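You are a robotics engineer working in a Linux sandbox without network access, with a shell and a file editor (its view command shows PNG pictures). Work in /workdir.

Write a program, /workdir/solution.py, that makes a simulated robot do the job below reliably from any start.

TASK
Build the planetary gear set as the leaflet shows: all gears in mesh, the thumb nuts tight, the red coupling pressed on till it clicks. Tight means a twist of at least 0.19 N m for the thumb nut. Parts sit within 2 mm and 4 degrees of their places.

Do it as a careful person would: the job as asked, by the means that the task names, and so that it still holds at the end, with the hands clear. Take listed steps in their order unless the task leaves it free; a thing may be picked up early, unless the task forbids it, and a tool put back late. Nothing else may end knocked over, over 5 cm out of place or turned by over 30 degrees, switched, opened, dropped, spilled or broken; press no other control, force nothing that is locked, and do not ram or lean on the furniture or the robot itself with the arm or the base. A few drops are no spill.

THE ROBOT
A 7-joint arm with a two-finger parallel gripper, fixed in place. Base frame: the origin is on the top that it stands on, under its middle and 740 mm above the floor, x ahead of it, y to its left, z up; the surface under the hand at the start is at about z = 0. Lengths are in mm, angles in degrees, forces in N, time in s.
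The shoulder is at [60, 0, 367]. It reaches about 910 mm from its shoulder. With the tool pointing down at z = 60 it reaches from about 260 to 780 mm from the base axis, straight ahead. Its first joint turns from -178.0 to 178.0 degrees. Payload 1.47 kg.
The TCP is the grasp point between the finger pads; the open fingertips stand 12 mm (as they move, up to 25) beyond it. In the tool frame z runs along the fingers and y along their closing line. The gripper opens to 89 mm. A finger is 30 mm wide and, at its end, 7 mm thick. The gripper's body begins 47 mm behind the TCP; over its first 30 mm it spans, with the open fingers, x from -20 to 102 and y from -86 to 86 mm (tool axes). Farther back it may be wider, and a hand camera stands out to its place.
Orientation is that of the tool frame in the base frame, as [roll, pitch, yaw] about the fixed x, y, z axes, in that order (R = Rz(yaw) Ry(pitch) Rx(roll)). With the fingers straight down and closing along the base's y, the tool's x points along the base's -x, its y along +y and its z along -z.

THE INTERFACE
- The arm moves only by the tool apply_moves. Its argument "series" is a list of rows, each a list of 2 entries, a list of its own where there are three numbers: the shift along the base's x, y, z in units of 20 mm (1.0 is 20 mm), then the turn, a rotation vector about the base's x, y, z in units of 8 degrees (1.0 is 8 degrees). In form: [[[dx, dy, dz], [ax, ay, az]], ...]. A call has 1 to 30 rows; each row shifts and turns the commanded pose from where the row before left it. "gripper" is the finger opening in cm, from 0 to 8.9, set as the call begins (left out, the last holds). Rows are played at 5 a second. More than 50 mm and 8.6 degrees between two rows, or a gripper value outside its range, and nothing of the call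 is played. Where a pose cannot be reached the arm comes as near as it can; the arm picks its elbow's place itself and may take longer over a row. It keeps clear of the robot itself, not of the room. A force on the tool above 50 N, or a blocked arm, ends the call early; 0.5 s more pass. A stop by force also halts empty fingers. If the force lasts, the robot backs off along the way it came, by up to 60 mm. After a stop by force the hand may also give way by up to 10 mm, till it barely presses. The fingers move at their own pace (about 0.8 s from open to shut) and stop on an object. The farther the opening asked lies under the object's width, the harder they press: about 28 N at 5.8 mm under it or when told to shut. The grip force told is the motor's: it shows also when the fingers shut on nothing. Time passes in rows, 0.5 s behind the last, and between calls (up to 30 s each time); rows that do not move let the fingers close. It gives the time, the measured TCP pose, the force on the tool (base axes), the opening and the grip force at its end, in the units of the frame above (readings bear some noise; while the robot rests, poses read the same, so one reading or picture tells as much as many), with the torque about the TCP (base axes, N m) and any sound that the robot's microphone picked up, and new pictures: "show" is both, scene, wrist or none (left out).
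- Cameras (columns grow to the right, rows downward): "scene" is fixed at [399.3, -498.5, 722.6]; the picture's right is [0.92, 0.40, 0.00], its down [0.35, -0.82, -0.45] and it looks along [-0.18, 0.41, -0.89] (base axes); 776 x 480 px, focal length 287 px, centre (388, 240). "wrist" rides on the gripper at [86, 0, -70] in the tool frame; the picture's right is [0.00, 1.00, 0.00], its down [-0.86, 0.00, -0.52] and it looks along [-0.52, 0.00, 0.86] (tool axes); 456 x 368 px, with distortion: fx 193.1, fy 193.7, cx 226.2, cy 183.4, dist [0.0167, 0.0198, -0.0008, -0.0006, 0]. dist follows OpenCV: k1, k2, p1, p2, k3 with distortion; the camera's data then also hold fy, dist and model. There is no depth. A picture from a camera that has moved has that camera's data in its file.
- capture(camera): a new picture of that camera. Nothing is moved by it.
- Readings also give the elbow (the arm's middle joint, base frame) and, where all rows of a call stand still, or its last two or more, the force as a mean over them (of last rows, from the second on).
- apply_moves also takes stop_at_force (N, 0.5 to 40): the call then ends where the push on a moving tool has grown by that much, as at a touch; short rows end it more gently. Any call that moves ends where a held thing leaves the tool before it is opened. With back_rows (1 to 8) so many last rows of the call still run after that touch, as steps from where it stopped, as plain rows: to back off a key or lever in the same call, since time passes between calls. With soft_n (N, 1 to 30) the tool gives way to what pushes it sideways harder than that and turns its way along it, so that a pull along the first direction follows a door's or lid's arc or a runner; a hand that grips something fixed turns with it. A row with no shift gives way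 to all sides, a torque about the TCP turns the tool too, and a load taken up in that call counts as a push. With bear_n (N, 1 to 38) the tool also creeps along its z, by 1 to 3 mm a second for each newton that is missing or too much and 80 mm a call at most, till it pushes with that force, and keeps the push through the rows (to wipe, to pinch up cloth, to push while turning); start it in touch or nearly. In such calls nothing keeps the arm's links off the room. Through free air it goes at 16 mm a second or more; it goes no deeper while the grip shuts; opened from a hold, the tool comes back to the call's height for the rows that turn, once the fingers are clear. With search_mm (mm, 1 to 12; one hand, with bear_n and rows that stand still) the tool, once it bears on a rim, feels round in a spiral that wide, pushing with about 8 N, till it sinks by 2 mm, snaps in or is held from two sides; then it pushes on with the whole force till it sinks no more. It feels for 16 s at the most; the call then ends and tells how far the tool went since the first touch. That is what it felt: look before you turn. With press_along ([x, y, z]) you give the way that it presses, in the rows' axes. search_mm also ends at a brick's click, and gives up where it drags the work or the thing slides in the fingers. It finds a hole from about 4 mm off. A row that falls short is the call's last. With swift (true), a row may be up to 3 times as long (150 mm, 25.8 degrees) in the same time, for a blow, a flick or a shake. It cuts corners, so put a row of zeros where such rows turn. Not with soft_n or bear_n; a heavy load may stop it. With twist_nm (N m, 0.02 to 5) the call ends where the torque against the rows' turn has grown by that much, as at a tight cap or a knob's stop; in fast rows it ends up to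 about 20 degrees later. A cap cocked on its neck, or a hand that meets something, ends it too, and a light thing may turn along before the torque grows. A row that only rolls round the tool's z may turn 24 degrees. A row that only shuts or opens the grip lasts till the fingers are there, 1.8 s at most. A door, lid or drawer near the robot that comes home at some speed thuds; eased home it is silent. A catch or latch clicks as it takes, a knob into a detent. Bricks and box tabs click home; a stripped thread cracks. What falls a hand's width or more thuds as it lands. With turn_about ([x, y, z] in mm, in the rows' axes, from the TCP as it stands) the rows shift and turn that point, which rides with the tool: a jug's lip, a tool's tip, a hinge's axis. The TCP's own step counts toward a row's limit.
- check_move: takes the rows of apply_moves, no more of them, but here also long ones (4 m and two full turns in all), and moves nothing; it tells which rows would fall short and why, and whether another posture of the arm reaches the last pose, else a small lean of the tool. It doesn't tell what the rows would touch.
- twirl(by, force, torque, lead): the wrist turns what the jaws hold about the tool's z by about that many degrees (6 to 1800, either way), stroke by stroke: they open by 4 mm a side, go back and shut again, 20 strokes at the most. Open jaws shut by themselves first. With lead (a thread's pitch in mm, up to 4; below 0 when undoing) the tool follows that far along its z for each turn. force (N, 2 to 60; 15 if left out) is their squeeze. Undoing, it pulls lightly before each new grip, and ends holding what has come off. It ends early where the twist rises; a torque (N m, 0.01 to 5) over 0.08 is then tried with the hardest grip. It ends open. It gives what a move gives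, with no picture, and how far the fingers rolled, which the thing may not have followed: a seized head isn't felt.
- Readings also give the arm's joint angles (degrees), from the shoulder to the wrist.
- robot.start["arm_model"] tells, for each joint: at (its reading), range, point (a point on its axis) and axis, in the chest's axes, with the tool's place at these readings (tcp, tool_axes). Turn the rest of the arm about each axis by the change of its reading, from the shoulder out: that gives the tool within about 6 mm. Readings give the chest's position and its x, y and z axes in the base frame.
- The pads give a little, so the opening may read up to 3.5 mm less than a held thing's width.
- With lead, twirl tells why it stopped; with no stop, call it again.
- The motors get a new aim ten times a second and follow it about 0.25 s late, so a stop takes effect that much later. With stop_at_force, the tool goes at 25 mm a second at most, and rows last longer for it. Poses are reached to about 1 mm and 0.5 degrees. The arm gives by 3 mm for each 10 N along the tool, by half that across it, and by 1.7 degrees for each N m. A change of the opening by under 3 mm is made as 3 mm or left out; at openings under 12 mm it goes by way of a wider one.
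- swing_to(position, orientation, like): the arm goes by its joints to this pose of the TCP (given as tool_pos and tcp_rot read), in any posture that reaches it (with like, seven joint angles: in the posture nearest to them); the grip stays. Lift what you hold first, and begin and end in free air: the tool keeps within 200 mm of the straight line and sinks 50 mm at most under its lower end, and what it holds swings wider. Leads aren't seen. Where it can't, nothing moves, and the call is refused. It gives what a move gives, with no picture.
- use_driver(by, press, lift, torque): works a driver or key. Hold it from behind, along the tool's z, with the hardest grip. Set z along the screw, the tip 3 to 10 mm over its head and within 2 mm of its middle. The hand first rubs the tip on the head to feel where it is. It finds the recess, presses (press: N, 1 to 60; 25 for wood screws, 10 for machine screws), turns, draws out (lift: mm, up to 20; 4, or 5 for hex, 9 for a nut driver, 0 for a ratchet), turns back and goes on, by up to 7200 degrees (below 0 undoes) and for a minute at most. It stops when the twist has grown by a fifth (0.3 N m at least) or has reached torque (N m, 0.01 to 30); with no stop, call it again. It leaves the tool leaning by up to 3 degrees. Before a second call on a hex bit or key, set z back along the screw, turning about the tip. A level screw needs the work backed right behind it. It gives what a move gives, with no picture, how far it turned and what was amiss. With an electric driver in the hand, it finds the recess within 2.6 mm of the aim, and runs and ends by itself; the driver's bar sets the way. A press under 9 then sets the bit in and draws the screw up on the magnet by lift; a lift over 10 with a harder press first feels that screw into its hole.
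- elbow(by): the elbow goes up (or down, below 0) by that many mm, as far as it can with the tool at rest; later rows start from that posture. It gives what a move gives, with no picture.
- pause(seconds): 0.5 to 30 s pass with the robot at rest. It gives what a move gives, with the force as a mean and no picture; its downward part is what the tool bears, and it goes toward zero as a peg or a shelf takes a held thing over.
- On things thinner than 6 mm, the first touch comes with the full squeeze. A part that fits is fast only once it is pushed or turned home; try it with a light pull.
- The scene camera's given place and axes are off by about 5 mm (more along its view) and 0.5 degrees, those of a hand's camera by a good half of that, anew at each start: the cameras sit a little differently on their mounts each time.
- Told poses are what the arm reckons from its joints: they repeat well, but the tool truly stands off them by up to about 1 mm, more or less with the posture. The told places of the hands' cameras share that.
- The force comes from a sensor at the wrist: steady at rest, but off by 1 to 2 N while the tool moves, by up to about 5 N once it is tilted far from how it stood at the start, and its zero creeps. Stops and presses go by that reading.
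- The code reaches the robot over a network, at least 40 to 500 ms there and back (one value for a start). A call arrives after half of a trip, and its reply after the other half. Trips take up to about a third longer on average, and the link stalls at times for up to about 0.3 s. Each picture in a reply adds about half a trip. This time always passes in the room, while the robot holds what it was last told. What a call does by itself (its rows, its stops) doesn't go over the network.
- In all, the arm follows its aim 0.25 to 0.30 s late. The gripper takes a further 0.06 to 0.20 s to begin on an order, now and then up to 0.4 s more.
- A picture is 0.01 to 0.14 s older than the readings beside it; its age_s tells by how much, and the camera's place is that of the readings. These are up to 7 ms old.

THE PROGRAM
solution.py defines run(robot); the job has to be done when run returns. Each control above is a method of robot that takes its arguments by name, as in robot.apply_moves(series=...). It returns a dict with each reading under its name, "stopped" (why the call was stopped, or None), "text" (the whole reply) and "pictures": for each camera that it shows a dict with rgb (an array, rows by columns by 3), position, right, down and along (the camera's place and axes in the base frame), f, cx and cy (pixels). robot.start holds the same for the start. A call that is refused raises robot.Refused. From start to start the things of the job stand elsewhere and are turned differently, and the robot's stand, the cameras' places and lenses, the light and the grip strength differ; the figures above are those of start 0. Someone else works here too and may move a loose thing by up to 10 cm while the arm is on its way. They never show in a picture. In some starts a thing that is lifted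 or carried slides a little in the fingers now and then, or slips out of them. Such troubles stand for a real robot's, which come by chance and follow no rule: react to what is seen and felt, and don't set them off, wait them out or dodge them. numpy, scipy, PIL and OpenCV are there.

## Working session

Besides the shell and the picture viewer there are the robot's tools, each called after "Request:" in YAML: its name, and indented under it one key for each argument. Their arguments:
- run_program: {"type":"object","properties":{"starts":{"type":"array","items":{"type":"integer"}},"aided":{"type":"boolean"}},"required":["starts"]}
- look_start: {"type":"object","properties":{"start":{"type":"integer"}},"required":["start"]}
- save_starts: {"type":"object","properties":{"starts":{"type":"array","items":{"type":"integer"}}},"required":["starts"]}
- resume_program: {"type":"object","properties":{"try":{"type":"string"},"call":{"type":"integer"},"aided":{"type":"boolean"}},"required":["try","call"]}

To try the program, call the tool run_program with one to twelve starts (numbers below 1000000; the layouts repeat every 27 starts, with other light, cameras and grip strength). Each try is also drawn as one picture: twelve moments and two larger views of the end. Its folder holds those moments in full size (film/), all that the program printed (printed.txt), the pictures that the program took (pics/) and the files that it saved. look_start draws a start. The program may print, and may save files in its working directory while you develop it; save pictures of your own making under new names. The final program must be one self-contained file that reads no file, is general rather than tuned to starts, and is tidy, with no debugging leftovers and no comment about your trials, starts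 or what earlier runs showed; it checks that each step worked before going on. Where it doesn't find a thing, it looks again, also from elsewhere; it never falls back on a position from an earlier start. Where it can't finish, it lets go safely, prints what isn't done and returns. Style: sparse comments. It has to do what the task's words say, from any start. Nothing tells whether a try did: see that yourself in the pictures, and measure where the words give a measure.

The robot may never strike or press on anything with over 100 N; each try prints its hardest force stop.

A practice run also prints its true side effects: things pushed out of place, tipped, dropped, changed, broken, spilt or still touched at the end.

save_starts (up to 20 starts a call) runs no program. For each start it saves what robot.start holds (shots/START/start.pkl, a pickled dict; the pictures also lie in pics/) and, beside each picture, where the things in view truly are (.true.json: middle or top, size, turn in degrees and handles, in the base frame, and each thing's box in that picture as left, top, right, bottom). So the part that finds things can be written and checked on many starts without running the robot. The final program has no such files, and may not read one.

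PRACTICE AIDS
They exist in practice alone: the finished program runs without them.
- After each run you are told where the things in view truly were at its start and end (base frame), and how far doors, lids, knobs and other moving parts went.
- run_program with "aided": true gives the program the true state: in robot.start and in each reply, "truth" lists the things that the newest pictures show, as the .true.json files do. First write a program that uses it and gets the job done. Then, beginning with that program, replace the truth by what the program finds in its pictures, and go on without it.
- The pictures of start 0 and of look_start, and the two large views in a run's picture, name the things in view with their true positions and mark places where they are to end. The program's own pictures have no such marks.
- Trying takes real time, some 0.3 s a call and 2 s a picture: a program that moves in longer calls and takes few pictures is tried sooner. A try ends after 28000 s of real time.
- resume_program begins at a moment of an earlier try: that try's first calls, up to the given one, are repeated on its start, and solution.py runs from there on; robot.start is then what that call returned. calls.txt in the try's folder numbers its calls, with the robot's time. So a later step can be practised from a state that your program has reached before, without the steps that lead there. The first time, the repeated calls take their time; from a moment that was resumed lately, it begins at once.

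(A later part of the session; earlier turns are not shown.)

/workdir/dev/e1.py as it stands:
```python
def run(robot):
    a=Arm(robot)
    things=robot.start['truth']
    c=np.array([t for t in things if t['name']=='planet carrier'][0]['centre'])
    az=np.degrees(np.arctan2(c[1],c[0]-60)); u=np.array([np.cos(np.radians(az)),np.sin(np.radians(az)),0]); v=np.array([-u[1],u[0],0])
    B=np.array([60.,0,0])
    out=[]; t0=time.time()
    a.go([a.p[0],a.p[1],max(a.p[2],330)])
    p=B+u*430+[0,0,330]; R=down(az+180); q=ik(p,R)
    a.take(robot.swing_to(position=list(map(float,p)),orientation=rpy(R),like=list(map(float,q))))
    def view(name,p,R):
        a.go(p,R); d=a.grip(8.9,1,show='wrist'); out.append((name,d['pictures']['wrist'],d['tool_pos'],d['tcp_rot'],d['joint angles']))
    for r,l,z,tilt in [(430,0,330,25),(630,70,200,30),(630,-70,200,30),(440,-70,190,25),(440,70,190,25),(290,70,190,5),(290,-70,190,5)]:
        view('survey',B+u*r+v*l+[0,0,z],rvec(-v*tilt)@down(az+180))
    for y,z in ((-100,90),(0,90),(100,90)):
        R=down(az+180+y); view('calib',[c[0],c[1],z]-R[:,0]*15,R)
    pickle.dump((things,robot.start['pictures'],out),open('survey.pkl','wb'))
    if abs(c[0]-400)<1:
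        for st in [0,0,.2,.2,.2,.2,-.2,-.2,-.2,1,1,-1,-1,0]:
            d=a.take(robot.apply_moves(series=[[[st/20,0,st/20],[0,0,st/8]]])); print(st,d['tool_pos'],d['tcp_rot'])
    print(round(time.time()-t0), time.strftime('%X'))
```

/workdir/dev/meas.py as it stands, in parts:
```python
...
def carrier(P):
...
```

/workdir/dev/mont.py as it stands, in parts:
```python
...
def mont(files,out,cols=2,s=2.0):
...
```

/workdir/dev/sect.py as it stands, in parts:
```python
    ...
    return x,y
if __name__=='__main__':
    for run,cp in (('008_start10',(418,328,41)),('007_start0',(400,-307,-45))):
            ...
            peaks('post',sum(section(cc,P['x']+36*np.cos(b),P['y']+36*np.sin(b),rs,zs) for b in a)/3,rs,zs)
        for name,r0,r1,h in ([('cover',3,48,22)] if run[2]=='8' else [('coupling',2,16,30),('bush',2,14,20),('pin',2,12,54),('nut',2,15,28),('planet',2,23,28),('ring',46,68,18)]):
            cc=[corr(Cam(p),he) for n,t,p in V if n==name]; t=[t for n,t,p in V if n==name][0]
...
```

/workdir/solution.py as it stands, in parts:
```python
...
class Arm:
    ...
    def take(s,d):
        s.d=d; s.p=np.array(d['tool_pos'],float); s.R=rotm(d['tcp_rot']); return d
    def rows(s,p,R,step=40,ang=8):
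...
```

View /workdir/dev/a.png

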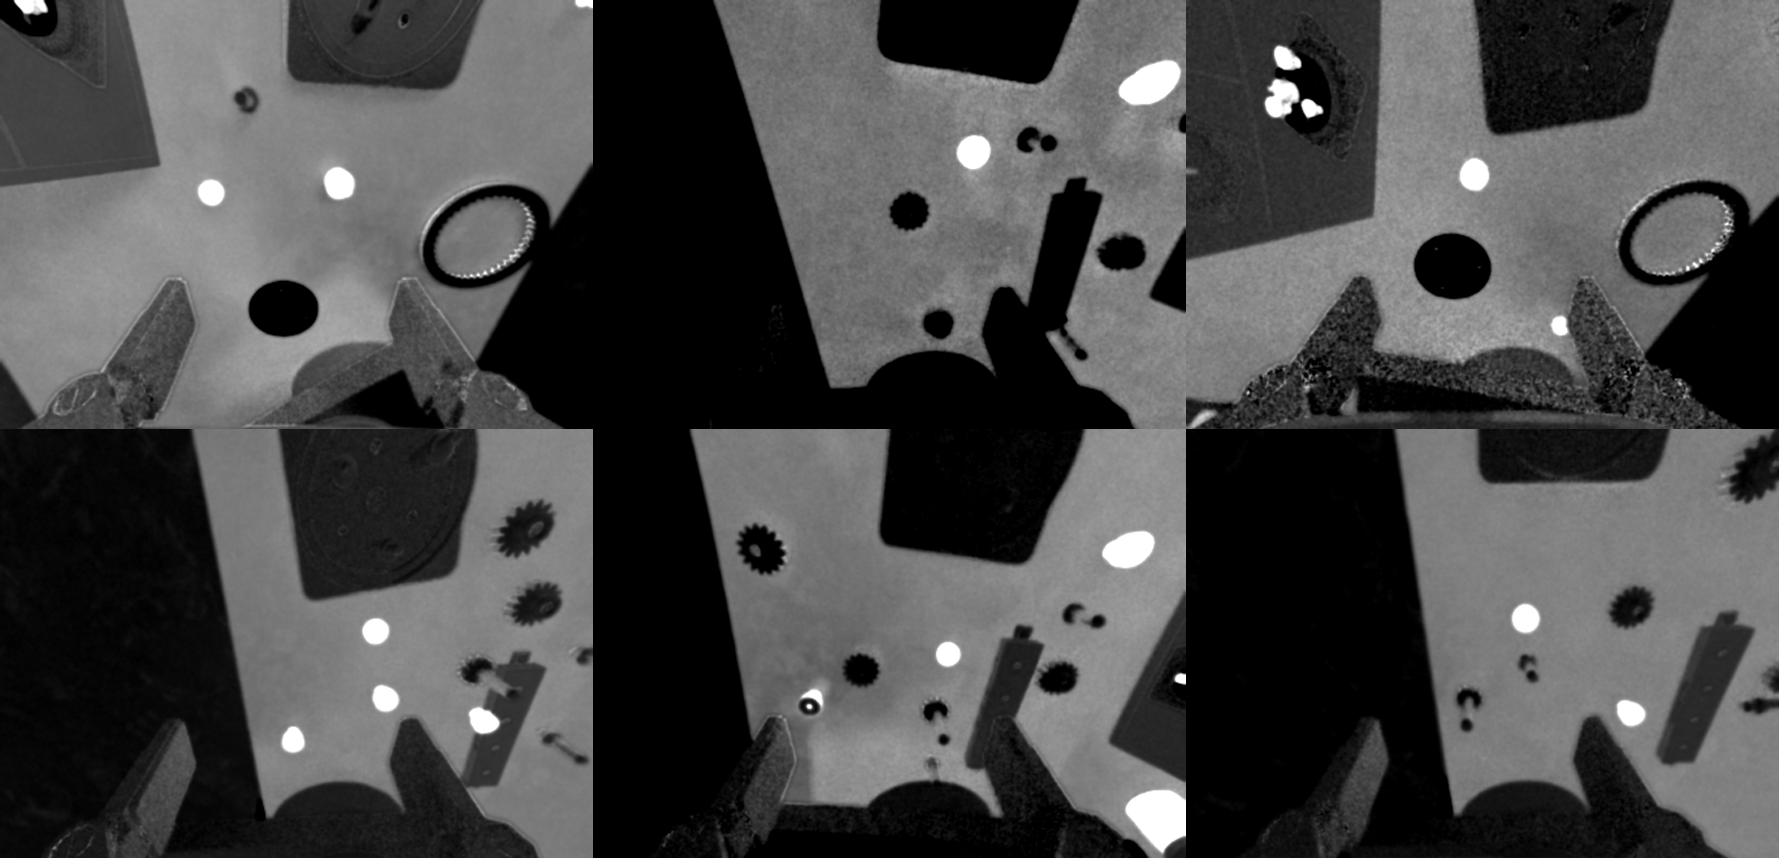

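```bash
cd /workdir; mkdir -p src; cat > src/a_geom.py <<'E'
"""Builds the planetary gear set in the leaflet's order. Units: mm, degrees, N."""
from dataclasses import dataclass, field
from functools import cached_property

import cv2
import numpy as np
from scipy.spatial.transform import Rotation

EYE3 = np.eye(3)
UP = EYE3[2]


class Trouble(Exception):
    """A step did not work out."""


# ---------------------------------------------------------------- geometry

def turn(vector):
    return Rotation.from_rotvec(np.radians(vector)).as_matrix()


def turn_between(a, b):
    return np.degrees(Rotation.from_matrix(b @ a.T).as_rotvec())


def spin(angle):
    return turn([0, 0, angle])


def wrap(angle, period=360.0):
    return (angle + period / 2) % period - period / 2


def bearing(v):
    return float(np.degrees(np.arctan2(v[1], v[0])))


def polar(radius, angle, z=0.0):
    a = np.radians(angle)
    return np.stack(np.broadcast_arrays(radius * np.cos(a), radius * np.sin(a), z), -1)


def unit(v):
    return v / (np.linalg.norm(v, axis=-1, keepdims=True) + 1e-12)


def level_gap(a, b):
    return np.linalg.norm((np.asarray(a) - b)[..., :2], axis=-1)


def ramp(x, zero, one):
    return np.clip((x - zero) / (one - zero), 0, 1).astype(np.float32)


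def grid(*axes):
    return np.stack(np.meshgrid(*axes, indexing="ij"), -1).reshape(-1, len(axes)).astype(float)


def disc(radius, step):
    ticks = np.arange(-(radius // step), radius // step + 1) * step
    points = grid(ticks, ticks, [0])
    return points[np.linalg.norm(points, axis=1) <= radius + 1e-6]


@dataclass
class Pose:
    p: np.ndarray
    R: np.ndarray = field(default_factory=lambda: EYE3)

    def __call__(self, points):
        return np.asarray(points, float) @ self.R.T + self.p

    def __matmul__(self, other):
        return Pose(self(other.p), self.R @ other.R)

    def inverse(self):
        return Pose(-self.p @ self.R, self.R.T)

    def moved(self, shift=0.0, rotation=(0, 0, 0)):
        return Pose(self.p + shift, turn(rotation) @ self.R)

    @property
    def axis(self):
        return self.R[:, 2]

    @property
    def yaw(self):
        return bearing(self.R[:, 1]) - 90

    @property
    def lean(self):
        return float(np.degrees(np.arccos(np.clip(self.R[2, 2], -1, 1))))


# ---------------------------------------------------------------- the parts

STEEL, DARK, GOLD, BRONZE, RED, BLUE, BENCH = range(7)
FLOOR_Z, SEAT_Z, POST_Z, STUD_Z = 14.0, 21.5, 47.0, 65.0
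PIN_SPOTS = polar(33.75, np.array([90.0, 210.0, 330.0]))
POST_SPOTS = polar(36.0, np.array([30.0, 150.0, 270.0]))
TEETH = {"ring": 42, "planet": 15, "sun": 12}


def circle(radius, z, at=(0, 0, 0)):
    """Edge samples: rows of point and tangent."""
    angles = np.linspace(0, 360, int(np.clip(radius * 3, 20, 72)), endpoint=False)
    return np.hstack([polar(radius, angles, z) + at, polar(1.0, angles + 90)])


def flanks(count, z, profile):
    """Edge samples on tooth flanks; the profile lists radius and half width."""
    profile = np.array(profile, float)
    one = np.c_[(profile[1:] + profile[:-1]) / 2, np.full(len(profile) - 1, z),
                unit(np.diff(profile, axis=0)), np.zeros(len(profile) - 1)]
    tooth = np.vstack([one, one * [1, -1, 1, 1, -1, 1]]).reshape(-1, 3)
    return np.vstack([(tooth @ spin(360 * k / count).T).reshape(-1, 6) for k in range(count)])


def square(half, z):
    side = np.array([[half, y, z, 0, 1, 0] for y in np.linspace(-half + 14, half - 14, 14)])
    return np.vstack([(side.reshape(-1, 3) @ spin(90 * k).T).reshape(-1, 6) for k in range(4)])


class Shape:
    """Upright cylinders (x, y, radius, bottom, top, bore, colour, smooth) and sharp edges."""

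    def __init__(self, solids, edges):
        self.solids = np.array(solids, float).reshape(-1, 8)
        self.edges = np.vstack(edges)
        self.radius = float((np.hypot(*self.solids[:, :2].T) + self.solids[:, 2]).max())
        self.height = float(self.solids[:, 4].max())

    def plus(self, other, pose):
        solids = other.solids.copy()
        solids[:, :2] = pose(solids[:, :3] * [1, 1, 0])[:, :2]
        solids[:, 3:5] += pose.p[2]
        edges = np.hstack([pose(other.edges[:, :3]), other.edges[:, 3:] @ pose.R.T])
        return Shape(np.vstack([self.solids, solids]), [self.edges, edges])

    def cast(self, eye, rays):
        """First hit of each ray: how far along it, which solid, and the normal there."""
        x, y, radius, bottom, top, bore = self.solids.T[:6, :, None]
        ox, oy = eye[0] - x, eye[1] - y
        dx, dy, dz = rays.T
        dz = np.where(abs(dz) < 1e-9, 1e-9, dz)
        a, b = dx * dx + dy * dy + 1e-12, ox * dx + oy * dy

        def crossing(r):
            square_root = np.sqrt(np.maximum(b * b - a * (ox * ox + oy * oy - r * r), 0))
            return (-b - square_root) / a, (-b + square_root) / a

        (near, far), (bore_near, bore_far) = crossing(radius), crossing(bore)
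        low, high = (bottom - eye[2]) / dz, (top - eye[2]) / dz
        cap = np.minimum(low, high)
        enter, leave = np.maximum(near, cap), np.minimum(far, np.maximum(low, high))
        inside = (bore_near < enter) & (enter < bore_far)
        enter = np.where(inside, bore_far, enter)
        enter = np.where(enter < leave, enter, np.inf)
        which, each = enter.argmin(0), np.arange(len(rays))
        depth = enter[which, each]
        t = np.where(np.isfinite(depth), depth, 0)
        normal = unit(np.c_[ox[which, 0] + t * dx, oy[which, 0] + t * dy, 0 * t])
        on_cap = depth == cap[which, each]
        normal[on_cap] = -np.sign(dz[on_cap, None]) * UP
        normal[inside[which, each]] = 0
        return depth, which, normal

    def outline(self, eye):
        """The edges and flank contours that an eye (in the shape's frame) sees."""
        rows = [self.edges]
        for x, y, radius, bottom, top, _, _, smooth in self.solids:
            away = eye[:2] - (x, y)
            if smooth and np.hypot(*away) > 1.5 * radius:
                half = np.degrees(np.arccos(radius / np.hypot(*away)))
                steep = np.hypot(*away) / np.linalg.norm([*away, eye[2] - top])
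                heights = np.linspace(bottom, top, int((top - bottom) * steep / 1.5) + 2)[1:-1]
                for side in (-half, half):
                    points = polar(radius, bearing(away) + side, heights) + (x, y, 0)
                    rows.append(np.hstack([points, np.tile(UP, (len(points), 1))]))
        rows = np.vstack(rows)
        rays = rows[:, :3] - eye
        seen = self.cast(eye, rays)[0] > 1 - 0.8 / np.linalg.norm(rays, axis=1)
        return rows[seen]

    def clearance(self, points):
        x, y, radius, bottom, top, bore = self.solids.T[:6, :, None]
        r = np.hypot(points[:, 0] - x, points[:, 1] - y)
        out = np.maximum(np.maximum(r - radius, np.where(bore > 20, bore - r, -99)), 0)
        over = np.maximum(np.maximum(points[:, 2] - top, bottom - points[:, 2]), 0)
        return np.hypot(out, over).min(0)


def turned(steps, bore=0.0, edges=()):
    """A round part from its steps (radius, bottom, top, colour, smooth)."""
    rims = [circle(r, z) for r, bottom, top, _, smooth in steps if smooth for z in (bottom, top)]
    return Shape([(0, 0, r, bottom, top, bore, colour, smooth)
                  for r, bottom, top, colour, smooth in steps], rims + list(edges))


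SHAPES = {
    "ring": turned([(64.8, 0, 14, DARK, 1)], 55.5, [flanks(42, 14, [(51, 3.0), (55, 0.9)])]),
    "bush": turned([(8.9, 0, 7.5, BRONZE, 1), (12, 7.5, 14.4, BRONZE, 1)], 6, [circle(4.6, 13.5)]),
    "pin": turned([(4.6, 0, 9, STEEL, 0), (10, 9, 16.2, STEEL, 1), (6, 16.2, 48, STEEL, 1),
                   (4.4, 48, 50, STEEL, 0)], 0, [circle(4.2, 50)]),
    "planet": turned([(17.5, 0, 14, STEEL, 0), (11, 14, 24.6, STEEL, 1)], 7,
                     [circle(6, 23.8), flanks(15, 14, [(16.2, 1.9), (18.6, 1.6), (21, 0.5)])]),
    "sun": turned([(4.5, 0, 10, STEEL, 0), (14.5, 10, 24, DARK, 0), (6, 24, 67.5, STEEL, 1),
                   (4.6, 67.5, 69, STEEL, 0)], 0,
                  [flanks(12, 24, [(12.4, 1.9), (14.8, 1.7), (17.2, 0.5)])]),
    "cover": turned([(45.6, 0, 6, BLUE, 1), (15, 6, 17.6, BLUE, 1)], 7,
                    [circle(6.1, 16.8)] + [circle(6.4, 6, at) for at in PIN_SPOTS]
                    + [circle(3.5, 6, at) for at in POST_SPOTS]),
    "nut": turned([(7, 0, 13, GOLD, 1), (12.4, 13, 23.4, GOLD, 1)], 4, [circle(2.6, 22.5)]),
    "coupling": turned([(14, 0, 19.6, RED, 1), (11, 19.6, 25.5, RED, 0)]),
    "carrier": Shape(
        [(0, 0, 72, 0, FLOOR_Z, 0, DARK, 0), (0, 0, 70, FLOOR_Z, SEAT_Z, 57, DARK, 0),
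         (0, 0, 70, SEAT_Z, 25.5, 66.5, DARK, 0)]
        + [(*at[:2], 7.9, FLOOR_Z, POST_Z, 0, DARK, 1) for at in POST_SPOTS]
        + [(*at[:2], 3, POST_Z, STUD_Z, 0, STEEL, 0) for at in POST_SPOTS],
        [square(72, FLOOR_Z), circle(9.05, FLOOR_Z), circle(57, SEAT_Z)]
        + [circle(4.87, FLOOR_Z, at) for at in PIN_SPOTS]
        + [circle(7.7, POST_Z, at) for at in POST_SPOTS]),
}
COUNTS = {"ring": 1, "bush": 1, "pin": 3, "planet": 3, "sun": 1, "cover": 1, "nut": 3, "coupling": 1}
# The turn after which a part looks the same.
PERIODS = {"ring": 360 / 42, "planet": 24.0, "sun": 30.0, "cover": 120.0, "carrier": 360.0}
# How a part can rest on the bench: the lean of its axis and the height of its foot's middle.
RESTS = {"ring": [], "cover": [(180, 18)], "bush": [(180, 15), (90, 12), (70, 8.5)],
         "pin": [(97, 11.5)], "planet": [(180, 25), (90, 21)], "sun": [(104, 22.3)],
         "nut": [(180, 24), (90, 12.5), (68, 6.5)], "coupling": [(180, 26), (90, 14)]}


@dataclass(eq=False)
class Thing:
    kind: str
    pose: Pose
    score: float = 0.0

    @property
    def shape(self):
        return SHAPES[self.kind]

    @property
    def middle(self):
        return self.pose([0, 0, min(self.shape.height / 2, 25)])

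    @property
    def upright(self):
        return self.pose.lean < 20
E
cat > src/b_vision.py <<'E'


# ---------------------------------------------------------------- vision

def tip_reach(opening):
    """How far the fingertips stand beyond the TCP."""
    return float(np.sqrt(55.0 ** 2 - (opening / 2 - 9) ** 2) - 30)


def finger_boxes(opening, pad=0.0):
    """Corners of the fingers and their knuckles, in the tool frame."""
    y, z = opening / 2, tip_reach(opening)
    boxes = []
    for side in (-1, 1):
        for slices in ([(15, y, y + 7, z), (16, y, y + 13, z - 42)],
                       [(16, y, y + 20, z - 40), (20, y, y + 25, z - 52), (20, y + 10, 88, -50)]):
            boxes.append(np.array([[sx * (half + pad), side * edge, height + pad]
                                   for half, inner, outer, height in slices for sx in (-1, 1)
                                   for edge in (inner - pad, outer + pad)]))
    return boxes


class View:
    """A picture with its camera; tool and opening are given for the hand's camera."""

    def __init__(self, picture, mount=None, tool=None, opening=None):
        self.rgb = np.asarray(picture["rgb"])
        u, _, vt = np.linalg.svd(np.array([picture[k] for k in ("right", "down", "along")], float).T)
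        self.told = Pose(np.array(picture["position"], float), u @ vt)
        self.focal = np.array([picture["f"], picture.get("fy", picture["f"])])
        self.centre = np.array([picture["cx"], picture["cy"]])
        self.dist = np.array(picture.get("dist", np.zeros(5)), float)
        self.tool, self.opening = tool, opening
        self.remount(np.zeros(6) if mount is None else mount)

    def remount(self, mount):
        self.camera = self.told @ Pose(mount[:3], turn(mount[3:]))
        self.eye = self.camera.p

    def pixel(self, points):
        q = (points - self.eye) @ self.camera.R
        depth = np.maximum(q[..., 2], 1e-3)
        x, y = np.clip(q[..., 0] / depth, -3, 3), np.clip(q[..., 1] / depth, -3, 3)
        k1, k2, p1, p2, k3 = self.dist
        r = x * x + y * y
        gain = 1 + r * (k1 + r * (k2 + r * k3))
        bent = np.stack([x * gain + 2 * p1 * x * y + p2 * (r + 2 * x * x),
                         y * gain + 2 * p2 * x * y + p1 * (r + 2 * y * y)], -1)
        return bent * self.focal + self.centre

    @staticmethod
    def sample(image, pixels):
        flat = pixels.reshape(-1, 2).astype(np.float32)
        padded = np.vstack([flat, np.zeros((1024 - len(flat) % 1024, 2), np.float32)])
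        out = cv2.remap(image, padded.reshape(-1, 1024, 2), None, cv2.INTER_LINEAR)
        return out.reshape(len(padded), -1)[:len(flat)].reshape(pixels.shape[:-1] + image.shape[2:])

    @cached_property
    def clear(self):
        """1 where the hand is not in the picture."""
        mask = np.zeros(self.rgb.shape[:2], np.uint8)
        mask[3:-3, 3:-3] = 1
        if self.tool is not None:
            body = grid([21], [-60, 0, 60], [-47, -62])
            for box in finger_boxes(self.opening, 0.8) + [body]:
                hull = cv2.convexHull(self.pixel(self.tool(box)).round().astype(np.int32))
                cv2.fillConvexPoly(mask, hull, 0)
            mask[int(self.pixel(self.tool([20, 0, -47]))[1]) - 10:] = 0
        return mask.astype(np.float32)

    @cached_property
    def tones(self):
        return cv2.GaussianBlur(np.sqrt(self.rgb.astype(np.float32) / 255), (0, 0), 0.6)

    @cached_property
    def colours(self):
        """How much each pixel looks like each material, judged against the bench's own colour."""
        r, g, b = cv2.split(cv2.GaussianBlur(self.rgb.astype(np.float32), (0, 0), 0.7) + 4)
        light, red, warm = np.log((r + g + b) / 3), np.log(r / g), np.log((r + g) / 2 / b)
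        lit = (light > np.log(55)) & (self.clear > 0)
        # The bench is the warmest of the picture's large even areas.
        counts, bins = np.histogram(warm[lit & (abs(red - 0.08) < 0.15)], 80, (-0.15, 0.65))
        counts = np.convolve(counts, np.ones(7), "same")
        peaks = [k for k in range(80) if counts[k] == counts[max(k - 5, 0):k + 6].max()
                 and counts[k] >= 0.2 * counts.max()]
        bench = lit & (abs(warm - bins[peaks[-1]]) < 0.06)
        if bench.sum() < 200:
            return np.zeros((7,) + light.shape, np.float32)
        weight = bench.astype(np.float32)

        def beside(image):
            blur = lambda a: cv2.blur(cv2.blur(a, (31, 31)), (31, 31))
            return image - (blur(image * weight) + 0.02 * np.median(image[bench])) / (blur(weight) + 0.02)

        light, red, warm = beside(light), beside(red), beside(warm)
        blue = ramp(warm, -0.5, -0.75)
        vivid = ramp(warm, 0.12, 0.3)
        is_red = ramp(red, 0.55, 0.8)
        orange = ramp(red / np.maximum(warm, 0.1), 0.27, 0.42)
        dull = (1 - blue) * (1 - is_red) * (1 - vivid)
        grey = np.maximum(ramp(warm, -0.05, -0.13), ramp(light, -0.7, -1.0))
        glare = ramp(light, 0.25, 0.45)
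        return np.stack([
            dull * np.maximum(grey, glare), dull * grey * ramp(light, -0.05, -0.35),
            np.maximum(vivid * (1 - orange) * (1 - is_red), 0.7 * glare),
            np.maximum(vivid * orange * (1 - is_red), 0.7 * glare), is_red, blue,
            dull * (1 - np.maximum(grey, glare))]) * self.clear

    def edges(self, shape, pose):
        """The shape's visible edge points, with their pixels and normals in the picture."""
        rows = shape.outline(pose.inverse()(self.eye))
        points = pose(rows[:, :3])
        pixels = self.pixel(points)
        along = unit(self.pixel(points + 0.1 * rows[:, 3:] @ pose.R.T) - pixels)
        seen = self.sample(self.clear, pixels) > 0.99
        return points[seen], pixels[seen], along[seen][:, ::-1] * (1, -1)

    def sharpness(self, pixels, normals):
        """Contrast across an edge less the contrast along it, from 0 to 1."""
        step = lambda d: np.linalg.norm(
            self.sample(self.tones, pixels + d) - self.sample(self.tones, pixels - d), axis=-1)
        contrast = np.maximum(step(0.8 * normals) - step(0.8 * normals[..., ::-1] * (1, -1)), 0)
        return contrast / (contrast + 0.05)

    def snap(self, pixels, normals, span):
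        """Offsets along the normals to the nearest strong edges, and how far to trust them."""
        steps = np.arange(-span - 0.75, span + 0.76, 0.25)
        tones = self.sample(self.tones, pixels[:, None] + steps[:, None] * normals[:, None])
        slope, steps = np.linalg.norm(tones[:, 4:] - tones[:, :-4], axis=2), steps[2:-2]
        before, middle, after = slope[:, :-2], slope[:, 1:-1], slope[:, 2:]
        peaks = middle * ((middle >= before) & (middle > after))
        best = (peaks * np.exp(-0.7 * (steps[1:-1] / span) ** 2)).argmax(1)
        a, b, c, peak = (m[np.arange(len(best)), best] for m in (before, middle, after, peaks))
        fine = np.clip((a - c) / np.minimum(a - 2 * b + c, -1e-9) / 8, -0.25, 0.25)
        return steps[1:-1][best] + fine, peak ** 2 / (peak ** 2 + 0.04 ** 2)


def edge_scores(views, shape, pose, shifts=np.zeros((1, 3))):
    total, count = np.zeros(len(shifts)), 0
    for view in views:
        points, _, normals = view.edges(shape, pose)
        pixels = view.pixel(points + shifts[:, None])
        total += (view.sharpness(pixels, normals) * view.sample(view.clear, pixels)).sum(1)
        count += len(points)
    return total / max(count, 25)


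def edge_search(views, shape, poses, shifts):
    scores = np.array([edge_scores(views, shape, pose, shifts) for pose in poses])
    i, j = np.unravel_index(scores.argmax(), scores.shape)
    return poses[i].moved(shifts[j])


def robust_step(slopes, offsets, trust, span, prior):
    """One weighted Gauss-Newton step for unknowns that are scaled to unit uncertainty."""
    step = np.zeros(len(prior))
    for _ in range(4):
        weight = trust / (1 + ((offsets - slopes @ step) / (span / 3)) ** 2)
        step = np.linalg.solve((slopes.T * weight) @ slopes + np.eye(len(prior)),
                               (slopes.T * weight) @ offsets - prior)
    return step


def edge_fit(views, shape, pose, freedom, spans=(3, 2, 1.5, 1.5), pivot=0.0):
    """Draws a shape onto its edges. Freedom lists the likely shifts and turns, in rows of six."""
    freedom = np.array(freedom, float)
    lift = Pose(UP * pivot)
    total = np.zeros(len(freedom))
    for span in spans:
        slopes, offsets, trust = [], [], []
        for view in views:
            points, pixels, normals = view.edges(shape, pose)
            arms = points - pose(lift.p)
            slopes.append(np.array([
                ((view.pixel(points + 0.01 * (f[:3] + np.cross(np.radians(f[3:]), arms))) - pixels)
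                 * normals).sum(1) * 100 for f in freedom]).T)
            offset, weight = view.snap(pixels, normals, span)
            offsets.append(offset)
            trust.append(weight)
        step = robust_step(np.vstack(slopes), np.hstack(offsets), np.hstack(trust), span, total)
        total += step
        change = step @ freedom
        pose = (pose @ lift).moved(change[:3], change[3:]) @ lift.inverse()
    return pose


def freedom(x=0.0, y=0.0, z=0.0, roll=0.0, pitch=0.0, yaw=0.0, axes=EYE3):
    rows = np.diag([x, y, z, roll, pitch, yaw])
    return (rows[rows.any(1)].reshape(-1, 3) @ axes.T).reshape(-1, 6)


def fit_mount(views, pose):
    """Finds how the hand's camera really sits, from pictures of the bare carrier."""
    shape = SHAPES["carrier"]
    scale = np.array([3, 3, 3, 0.4, 0.4, 0.4, 20, 20, 20])
    placed = lambda v: pose.moved([v[6], v[7], 0], [0, 0, v[8]])
    total = np.zeros(9)
    for span in (7, 6, 4, 3, 2, 1.5, 1.5):
        slopes, offsets, trust = [], [], []
        for view in views:
            view.remount((total * scale)[:6])
            points, pixels, normals = view.edges(shape, placed(total * scale))
            points = placed(total * scale).inverse()(points)
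            columns = []
            for nudged in (total + 0.01 * np.eye(9)) * scale:
                view.remount(nudged[:6])
                columns.append(((view.pixel(placed(nudged)(points)) - pixels) * normals).sum(1) * 100)
            slopes.append(np.array(columns).T)
            offset, weight = view.snap(pixels, normals, span)
            offsets.append(offset)
            trust.append(weight)
        total += robust_step(np.vstack(slopes), np.hstack(offsets), np.hstack(trust), span, total)
    for view in views:
        view.remount((total * scale)[:6])
    return (total * scale)[:6], placed(total * scale)


def colour_scores(views, shape, pose, shifts):
    """How well each solid shows its colour, and how little of it there is all around."""
    centre = pose([0, 0, shape.height / 2])
    half = np.hypot(shape.radius, shape.height / 2) + 9
    ticks = np.linspace(-half, half, 45)
    band = np.ones((2 * int(round(2.5 / (ticks[1] - ticks[0]))) + 1,) * 2, np.uint8)
    band = band if band.size > 1 else np.ones((3, 3), np.uint8)
    local = pose.inverse()
    total, weights = np.zeros(len(shifts)), np.zeros(len(shifts))
    for view in views:
        distance = np.linalg.norm(centre - view.eye)
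        sight = (centre - view.eye) / distance
        if sight[2] > -0.4 or view.sample(view.clear, view.pixel(centre)) < 0.5:
            continue
        right = unit(np.cross(sight, [0.01, 0.02, 1]))
        points = centre + grid(ticks, ticks) @ np.array([right, np.cross(sight, right)])
        depth, which, normal = shape.cast(local(view.eye), (points - view.eye) @ pose.R)
        hit = np.isfinite(depth)
        grown = cv2.dilate(hit.reshape(45, 45).astype(np.uint8), band)
        around = (cv2.dilate(grown, band) > grown).ravel()
        colour = shape.solids[which, 6].astype(int)
        rise = (normal @ pose.R.T)[:, 2]
        # Steep steel faces mirror the bench.
        solid = hit & normal.any(1) & ((rise > 0.5) | (colour != STEEL))
        if not solid.any():
            continue
        slide = (view.pixel(centre + shifts) - view.pixel(centre))[:, None]

        def share(image, chosen):
            pixels = view.pixel(points[chosen]) + slide
            seen = view.sample(view.clear, pixels).sum(1)
            return view.sample(image, pixels).sum(1) / np.maximum(seen, 1), seen / chosen.sum()

        inside, area = 0.0, 0.0
        for k in np.unique(which[solid]):
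            chosen = solid & (which == k)
            value, seen = share(view.colours[int(shape.solids[k, 6])], chosen)
            inside, area = inside + value * seen * chosen.sum() ** 0.5, area + seen * chosen.sum() ** 0.5
        outside, seen = share(view.colours[np.bincount(colour[solid]).argmax()], around)
        weight = seen ** 3 / distance ** 2
        total += weight * (inside / np.maximum(area, 1e-6) - outside)
        weights += weight
    return total / (weights + 0.15 / 300 ** 2)


def bench_share(views, points, colour=BENCH):
    """In what share of the views that show them the points have this colour behind them."""
    shown, seen = np.zeros(len(points)), np.zeros(len(points))
    for view in views:
        pixels = view.pixel(points)
        weight = (np.maximum(view.eye[2] - points[:, 2], 0) / np.linalg.norm(view.eye - points, axis=1)) ** 3
        shown += weight * view.sample(view.colours[colour], pixels)
        seen += weight * view.sample(view.clear, pixels)
    return shown / (seen + 1e-3), seen


def resting_poses(kind, middle, fallen):
    """The ways in which a part may rest with its middle over this spot."""
    rests = RESTS[kind] if fallen else [(0, 0)] + [(0, 5)] * (kind in ("pin", "sun"))
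    poses = []
    for lean, foot in rests:
        for heading in np.arange(0, 360, 20) if lean % 180 else [0]:
            pose = Pose(UP * foot, spin(heading) @ turn([0, lean, 0]))
            poses.append(pose.moved((middle - Thing(kind, pose).middle) * (1, 1, 0)))
    return poses


def best_fit(views, kind, spot, fallen, radius=15):
    shape, shifts = SHAPES[kind], disc(radius, 3)
    poses = resting_poses(kind, spot, fallen)
    if not poses:
        return Thing(kind, Pose(spot), -1.0)
    scores = np.array([colour_scores(views, shape, pose, shifts) for pose in poses])
    i, j = np.unravel_index(scores.argmax(), scores.shape)
    pose, shifts = poses[i].moved(shifts[j]), disc(3, 1)
    scores = colour_scores(views, shape, pose, shifts)
    return Thing(kind, pose.moved(shifts[scores.argmax()]), float(scores.max()))


def plan_peaks(views, colour, z, radius, centre, half, bore=0.0, most=30):
    """Spots where a disc of this colour at this height stands out from its surroundings."""
    step = 3.0 if radius < 30 else 5.0
    ticks = np.arange(-half, half, step)
    points = grid(ticks + centre[0], ticks + centre[1], [z])
    share, _ = bench_share(views, points, colour)
    reach = np.arange(-((radius + 16) // step), (radius + 16) // step + 1) * step
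    r = np.hypot(*np.meshgrid(reach, reach))
    inner = (r <= radius) & (r >= bore)
    outer = ((r > radius + 6) & (r < radius + 16)) | (r < bore - 6)
    response = cv2.filter2D(share.reshape(len(ticks), -1), -1, inner / inner.sum() - outer / outer.sum())
    peaks = np.flatnonzero((response == cv2.dilate(response, np.ones((9, 9), np.uint8))) & (response > 0.12))
    return points[peaks[np.argsort(-response.ravel()[peaks])[:most]]] * (1, 1, 0)


def detect(views, kind, centre, half, fallen=False):
    """Candidates for a kind of part around a spot, the best first."""
    shape = SHAPES[kind]
    _, _, radius, _, top, bore, colour, _ = shape.solids[shape.solids[:, 2].argmax()]
    spots = plan_peaks(views, int(colour), top, radius, centre, half, bore * (bore > 20),
                       8 + 8 * COUNTS.get(kind, 0))
    found = [best_fit(views, kind, spot, fallen, 21 if fallen else 9) for spot in spots]
    return sorted((thing for thing in found if thing.score > 0.2), key=lambda thing: -thing.score)
E
cat > dev/t1.py <<'E'
import pickle,time,sys
exec(open('src/a_geom.py').read()+open('src/b_vision.py').read())
np.set_printoptions(precision=2,suppress=True,linewidth=150)
NM={'ring gear':'ring','planet pin':'pin','planet gear':'planet','bronze bush':'bush','sun gear':'sun','carrier cover':'cover','thumb nut':'nut','drive coupling':'coupling','planet carrier':'carrier','leaflet':'leaflet'}
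def load(s):
    th,pics,out=pickle.load(open(f'runs/009_start{s}/survey.pkl','rb'))
    V=[View(p,None,Pose(np.array(pos),Rotation.from_euler('xyz',r,degrees=True).as_matrix()),88.8) for n,p,pos,r,q in out]
    c=[t for t in th if t['name']=='planet carrier'][0]
    mount,pose=fit_mount(V[7:],Pose(np.array([*c['centre'][:2],0.]),spin(c['yaw'])))
    for v in V: v.remount(mount)
    return th,V,mount,pose,c
if __name__=='__main__':
  for s in (0,2,5,14,20,22):
    t0=time.time(); th,V,mount,pose,c=load(s)
    print(s,mount,pose.p-c['centre'],round(wrap(pose.yaw-c['yaw']),2),edge_scores(V[7:],SHAPES['carrier'],pose),round(time.time()-t0,1))
    for kind in COUNTS:
        F=detect(V[:7],kind,np.array([500*pose.p[0]/np.hypot(*pose.p[:2]),500*pose.p[1]/np.hypot(*pose.p[:2])]),480)
        st=''
        for f in F[:COUNTS[kind]+2]:
            d,n=min((level_gap(f.middle,np.array(t['centre'])),NM[t['name']]) for t in th)
            st+=' %.2f/%s'%(f.score,'%.0f'%d if n==kind and d<10 else 'X'+(n if d<15 else ''))
        print('  ',kind,st,end=';')
    print(round(time.time()-t0,1))
E
python3 dev/t1.py
```

```text
0 [ 0.42  3.51 -0.15 -0.25  0.32  0.22] [  0.71  -0.67 -32.  ] -0.27 [0.67] 0.1
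   ring  0.77/1;   bush  0.86/2 0.30/X 0.27/X;   pin  0.77/1 0.77/1 0.77/2 0.50/X 0.47/Xplanet;   planet  0.93/1 0.92/1 0.91/1 0.56/Xsun 0.52/X;   sun  0.76/1 0.60/X 0.57/X;   cover  0.78/3;   nut  0.90/2 0.89/1 0.83/2 0.29/X 0.28/X;   coupling  0.73/2;1.5
2 [ 0.46  0.24  0.15 -0.13 -0.02 -0.01] [  0.33   0.43 -32.  ] -0.11 [0.66] 0.1
   ring  0.82/2 0.27/X;   bush  0.88/1 0.24/X 0.22/X;   pin  0.84/2 0.77/1 0.77/1 0.55/Xplanet 0.50/X;   planet  0.94/2 0.90/2 0.90/4 0.56/X 0.48/X;   sun  0.73/5 0.65/X 0.57/X;   cover  0.87/1;   nut  0.92/0 0.85/1 0.77/1 0.27/X 0.24/X;   coupling  0.68/3 0.43/X;1.3
5 [ 2.96  3.55 -3.74 -0.35  0.02 -0.08] [  0.93   0.57 -32.  ] 0.02 [0.67] 0.0
   ring  0.73/1;   bush  0.73/2 0.25/X 0.23/X;   pin  0.77/1 0.74/0 0.59/Xsun 0.57/2 0.49/Xplanet;   planet  0.92/0 0.91/1 0.90/1 0.60/Xsun 0.55/X;   sun  0.77/1 0.57/X 0.55/X;   cover  0.84/1 0.23/X;   nut  0.86/1 0.84/2 0.83/1 0.27/X 0.26/X;   coupling  0.72/1 0.35/X 0.31/X;1.4
14 [ 0.52 -0.5   1.09  0.04  0.24  0.11] [  1.12   0.16 -32.  ] -0.05 [0.67] 0.0
   ring  0.89/2;   bush  0.87/0 0.28/X 0.26/X;   pin  0.78/1 0.71/2 0.53/Xplanet 0.50/2 0.50/X;   planet  0.93/0 0.92/1 0.84/4 0.64/Xsun 0.60/X;   sun  0.79/4 0.53/X 0.51/X;   cover  0.88/1;   nut  0.90/1 0.82/1 0.69/1 0.34/X 0.26/X;   coupling  0.70/3 0.29/X 0.21/X;1.2
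20 [-1.12 -0.36 -2.64 -0.21  0.05  0.08] [ -0.71   0.22 -32.  ] -0.46 [0.66] 0.0
   ring  0.84/2;   bush  0.73/2 0.33/X 0.27/X;   pin  0.75/2 0.74/2 0.51/X 0.47/Xplanet 0.43/X;   planet  0.91/2 0.90/2 0.86/2 0.71/Xsun 0.55/X;   sun  0.79/2 0.60/X 0.58/X;   cover  0.85/1;   nut  0.93/3 0.91/2 0.71/3 0.32/X 0.31/X;   coupling  0.74/2;1.3
22 [-0.29 -0.82 -4.8  -0.05  0.08  0.05] [  0.03   1.25 -32.  ] 0.44 [0.62] 0.0
   ring  0.88/1;   bush  0.85/0 0.27/X 0.24/X;   pin  0.86/0 0.85/1 0.53/Xplanet 0.51/X 0.49/Xplanet;   planet  0.93/1 0.92/0 0.75/1 0.68/Xsun 0.55/X;   sun  0.85/1 0.49/X 0.49/X;   cover  0.88/0;   nut  0.89/1 0.87/1 0.87/3 0.30/X 0.26/X;   coupling  0.69/1 0.26/X;1.3
```

```bash
cd /workdir
python3 - <<'E'
import pickle,sys
sys.path.insert(0,'dev'); from mont import mont
exec(open('src/a_geom.py').read()+open('src/b_vision.py').read())
L=[]
for s in range(29):
    d=pickle.load(open(f'shots/{s}/start.pkl','rb')); v=View(d['pictures']['scene']); T=Pose(np.array(d['tool_pos']),Rotation.from_euler('xyz',d['tcp_rot'],degrees=True).as_matrix())
    e=T.inverse()(v.eye); L.append((s,e.round(),v,T))
T_=[]
for s in (0,13,27,6,23,1):
    _,e,v,T=L[s]; print(s,e)
    side=abs(e[1])>abs(e[0])*1.3
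    ux,uz=np.arange(-150,150,.6),np.arange(-250,50,.6)
    G=grid(uz,ux); P=np.c_[G[:,1],0*G[:,0],G[:,0]] if side else np.c_[0*G[:,0],G[:,1],G[:,0]]
    im=v.sample(v.rgb,v.pixel(T(P))).reshape(len(uz),len(ux),3)[...,::-1].copy()
    for a in range(-150,150,25):
        for b in range(-250,50,25): cv2.circle(im,(int((a+150)/.6),int((b+250)/.6)),1+2*(a==0 and b==0),(0,255,0),-1)
    cv2.putText(im,'xz' if side else 'yz',(5,20),0,.7,(0,0,255),2); T_.append(im)
mont(T_,'dev/a.png',3,1)
E
```

```text
0 [  39. -502. -387.]
13 [  32. -959. -268.]
27 [-206. -231. -481.]
6 [ 419.  395. -292.]
23 [ 233.  216. -244.]
1 [ 447. -307. -302.]
```

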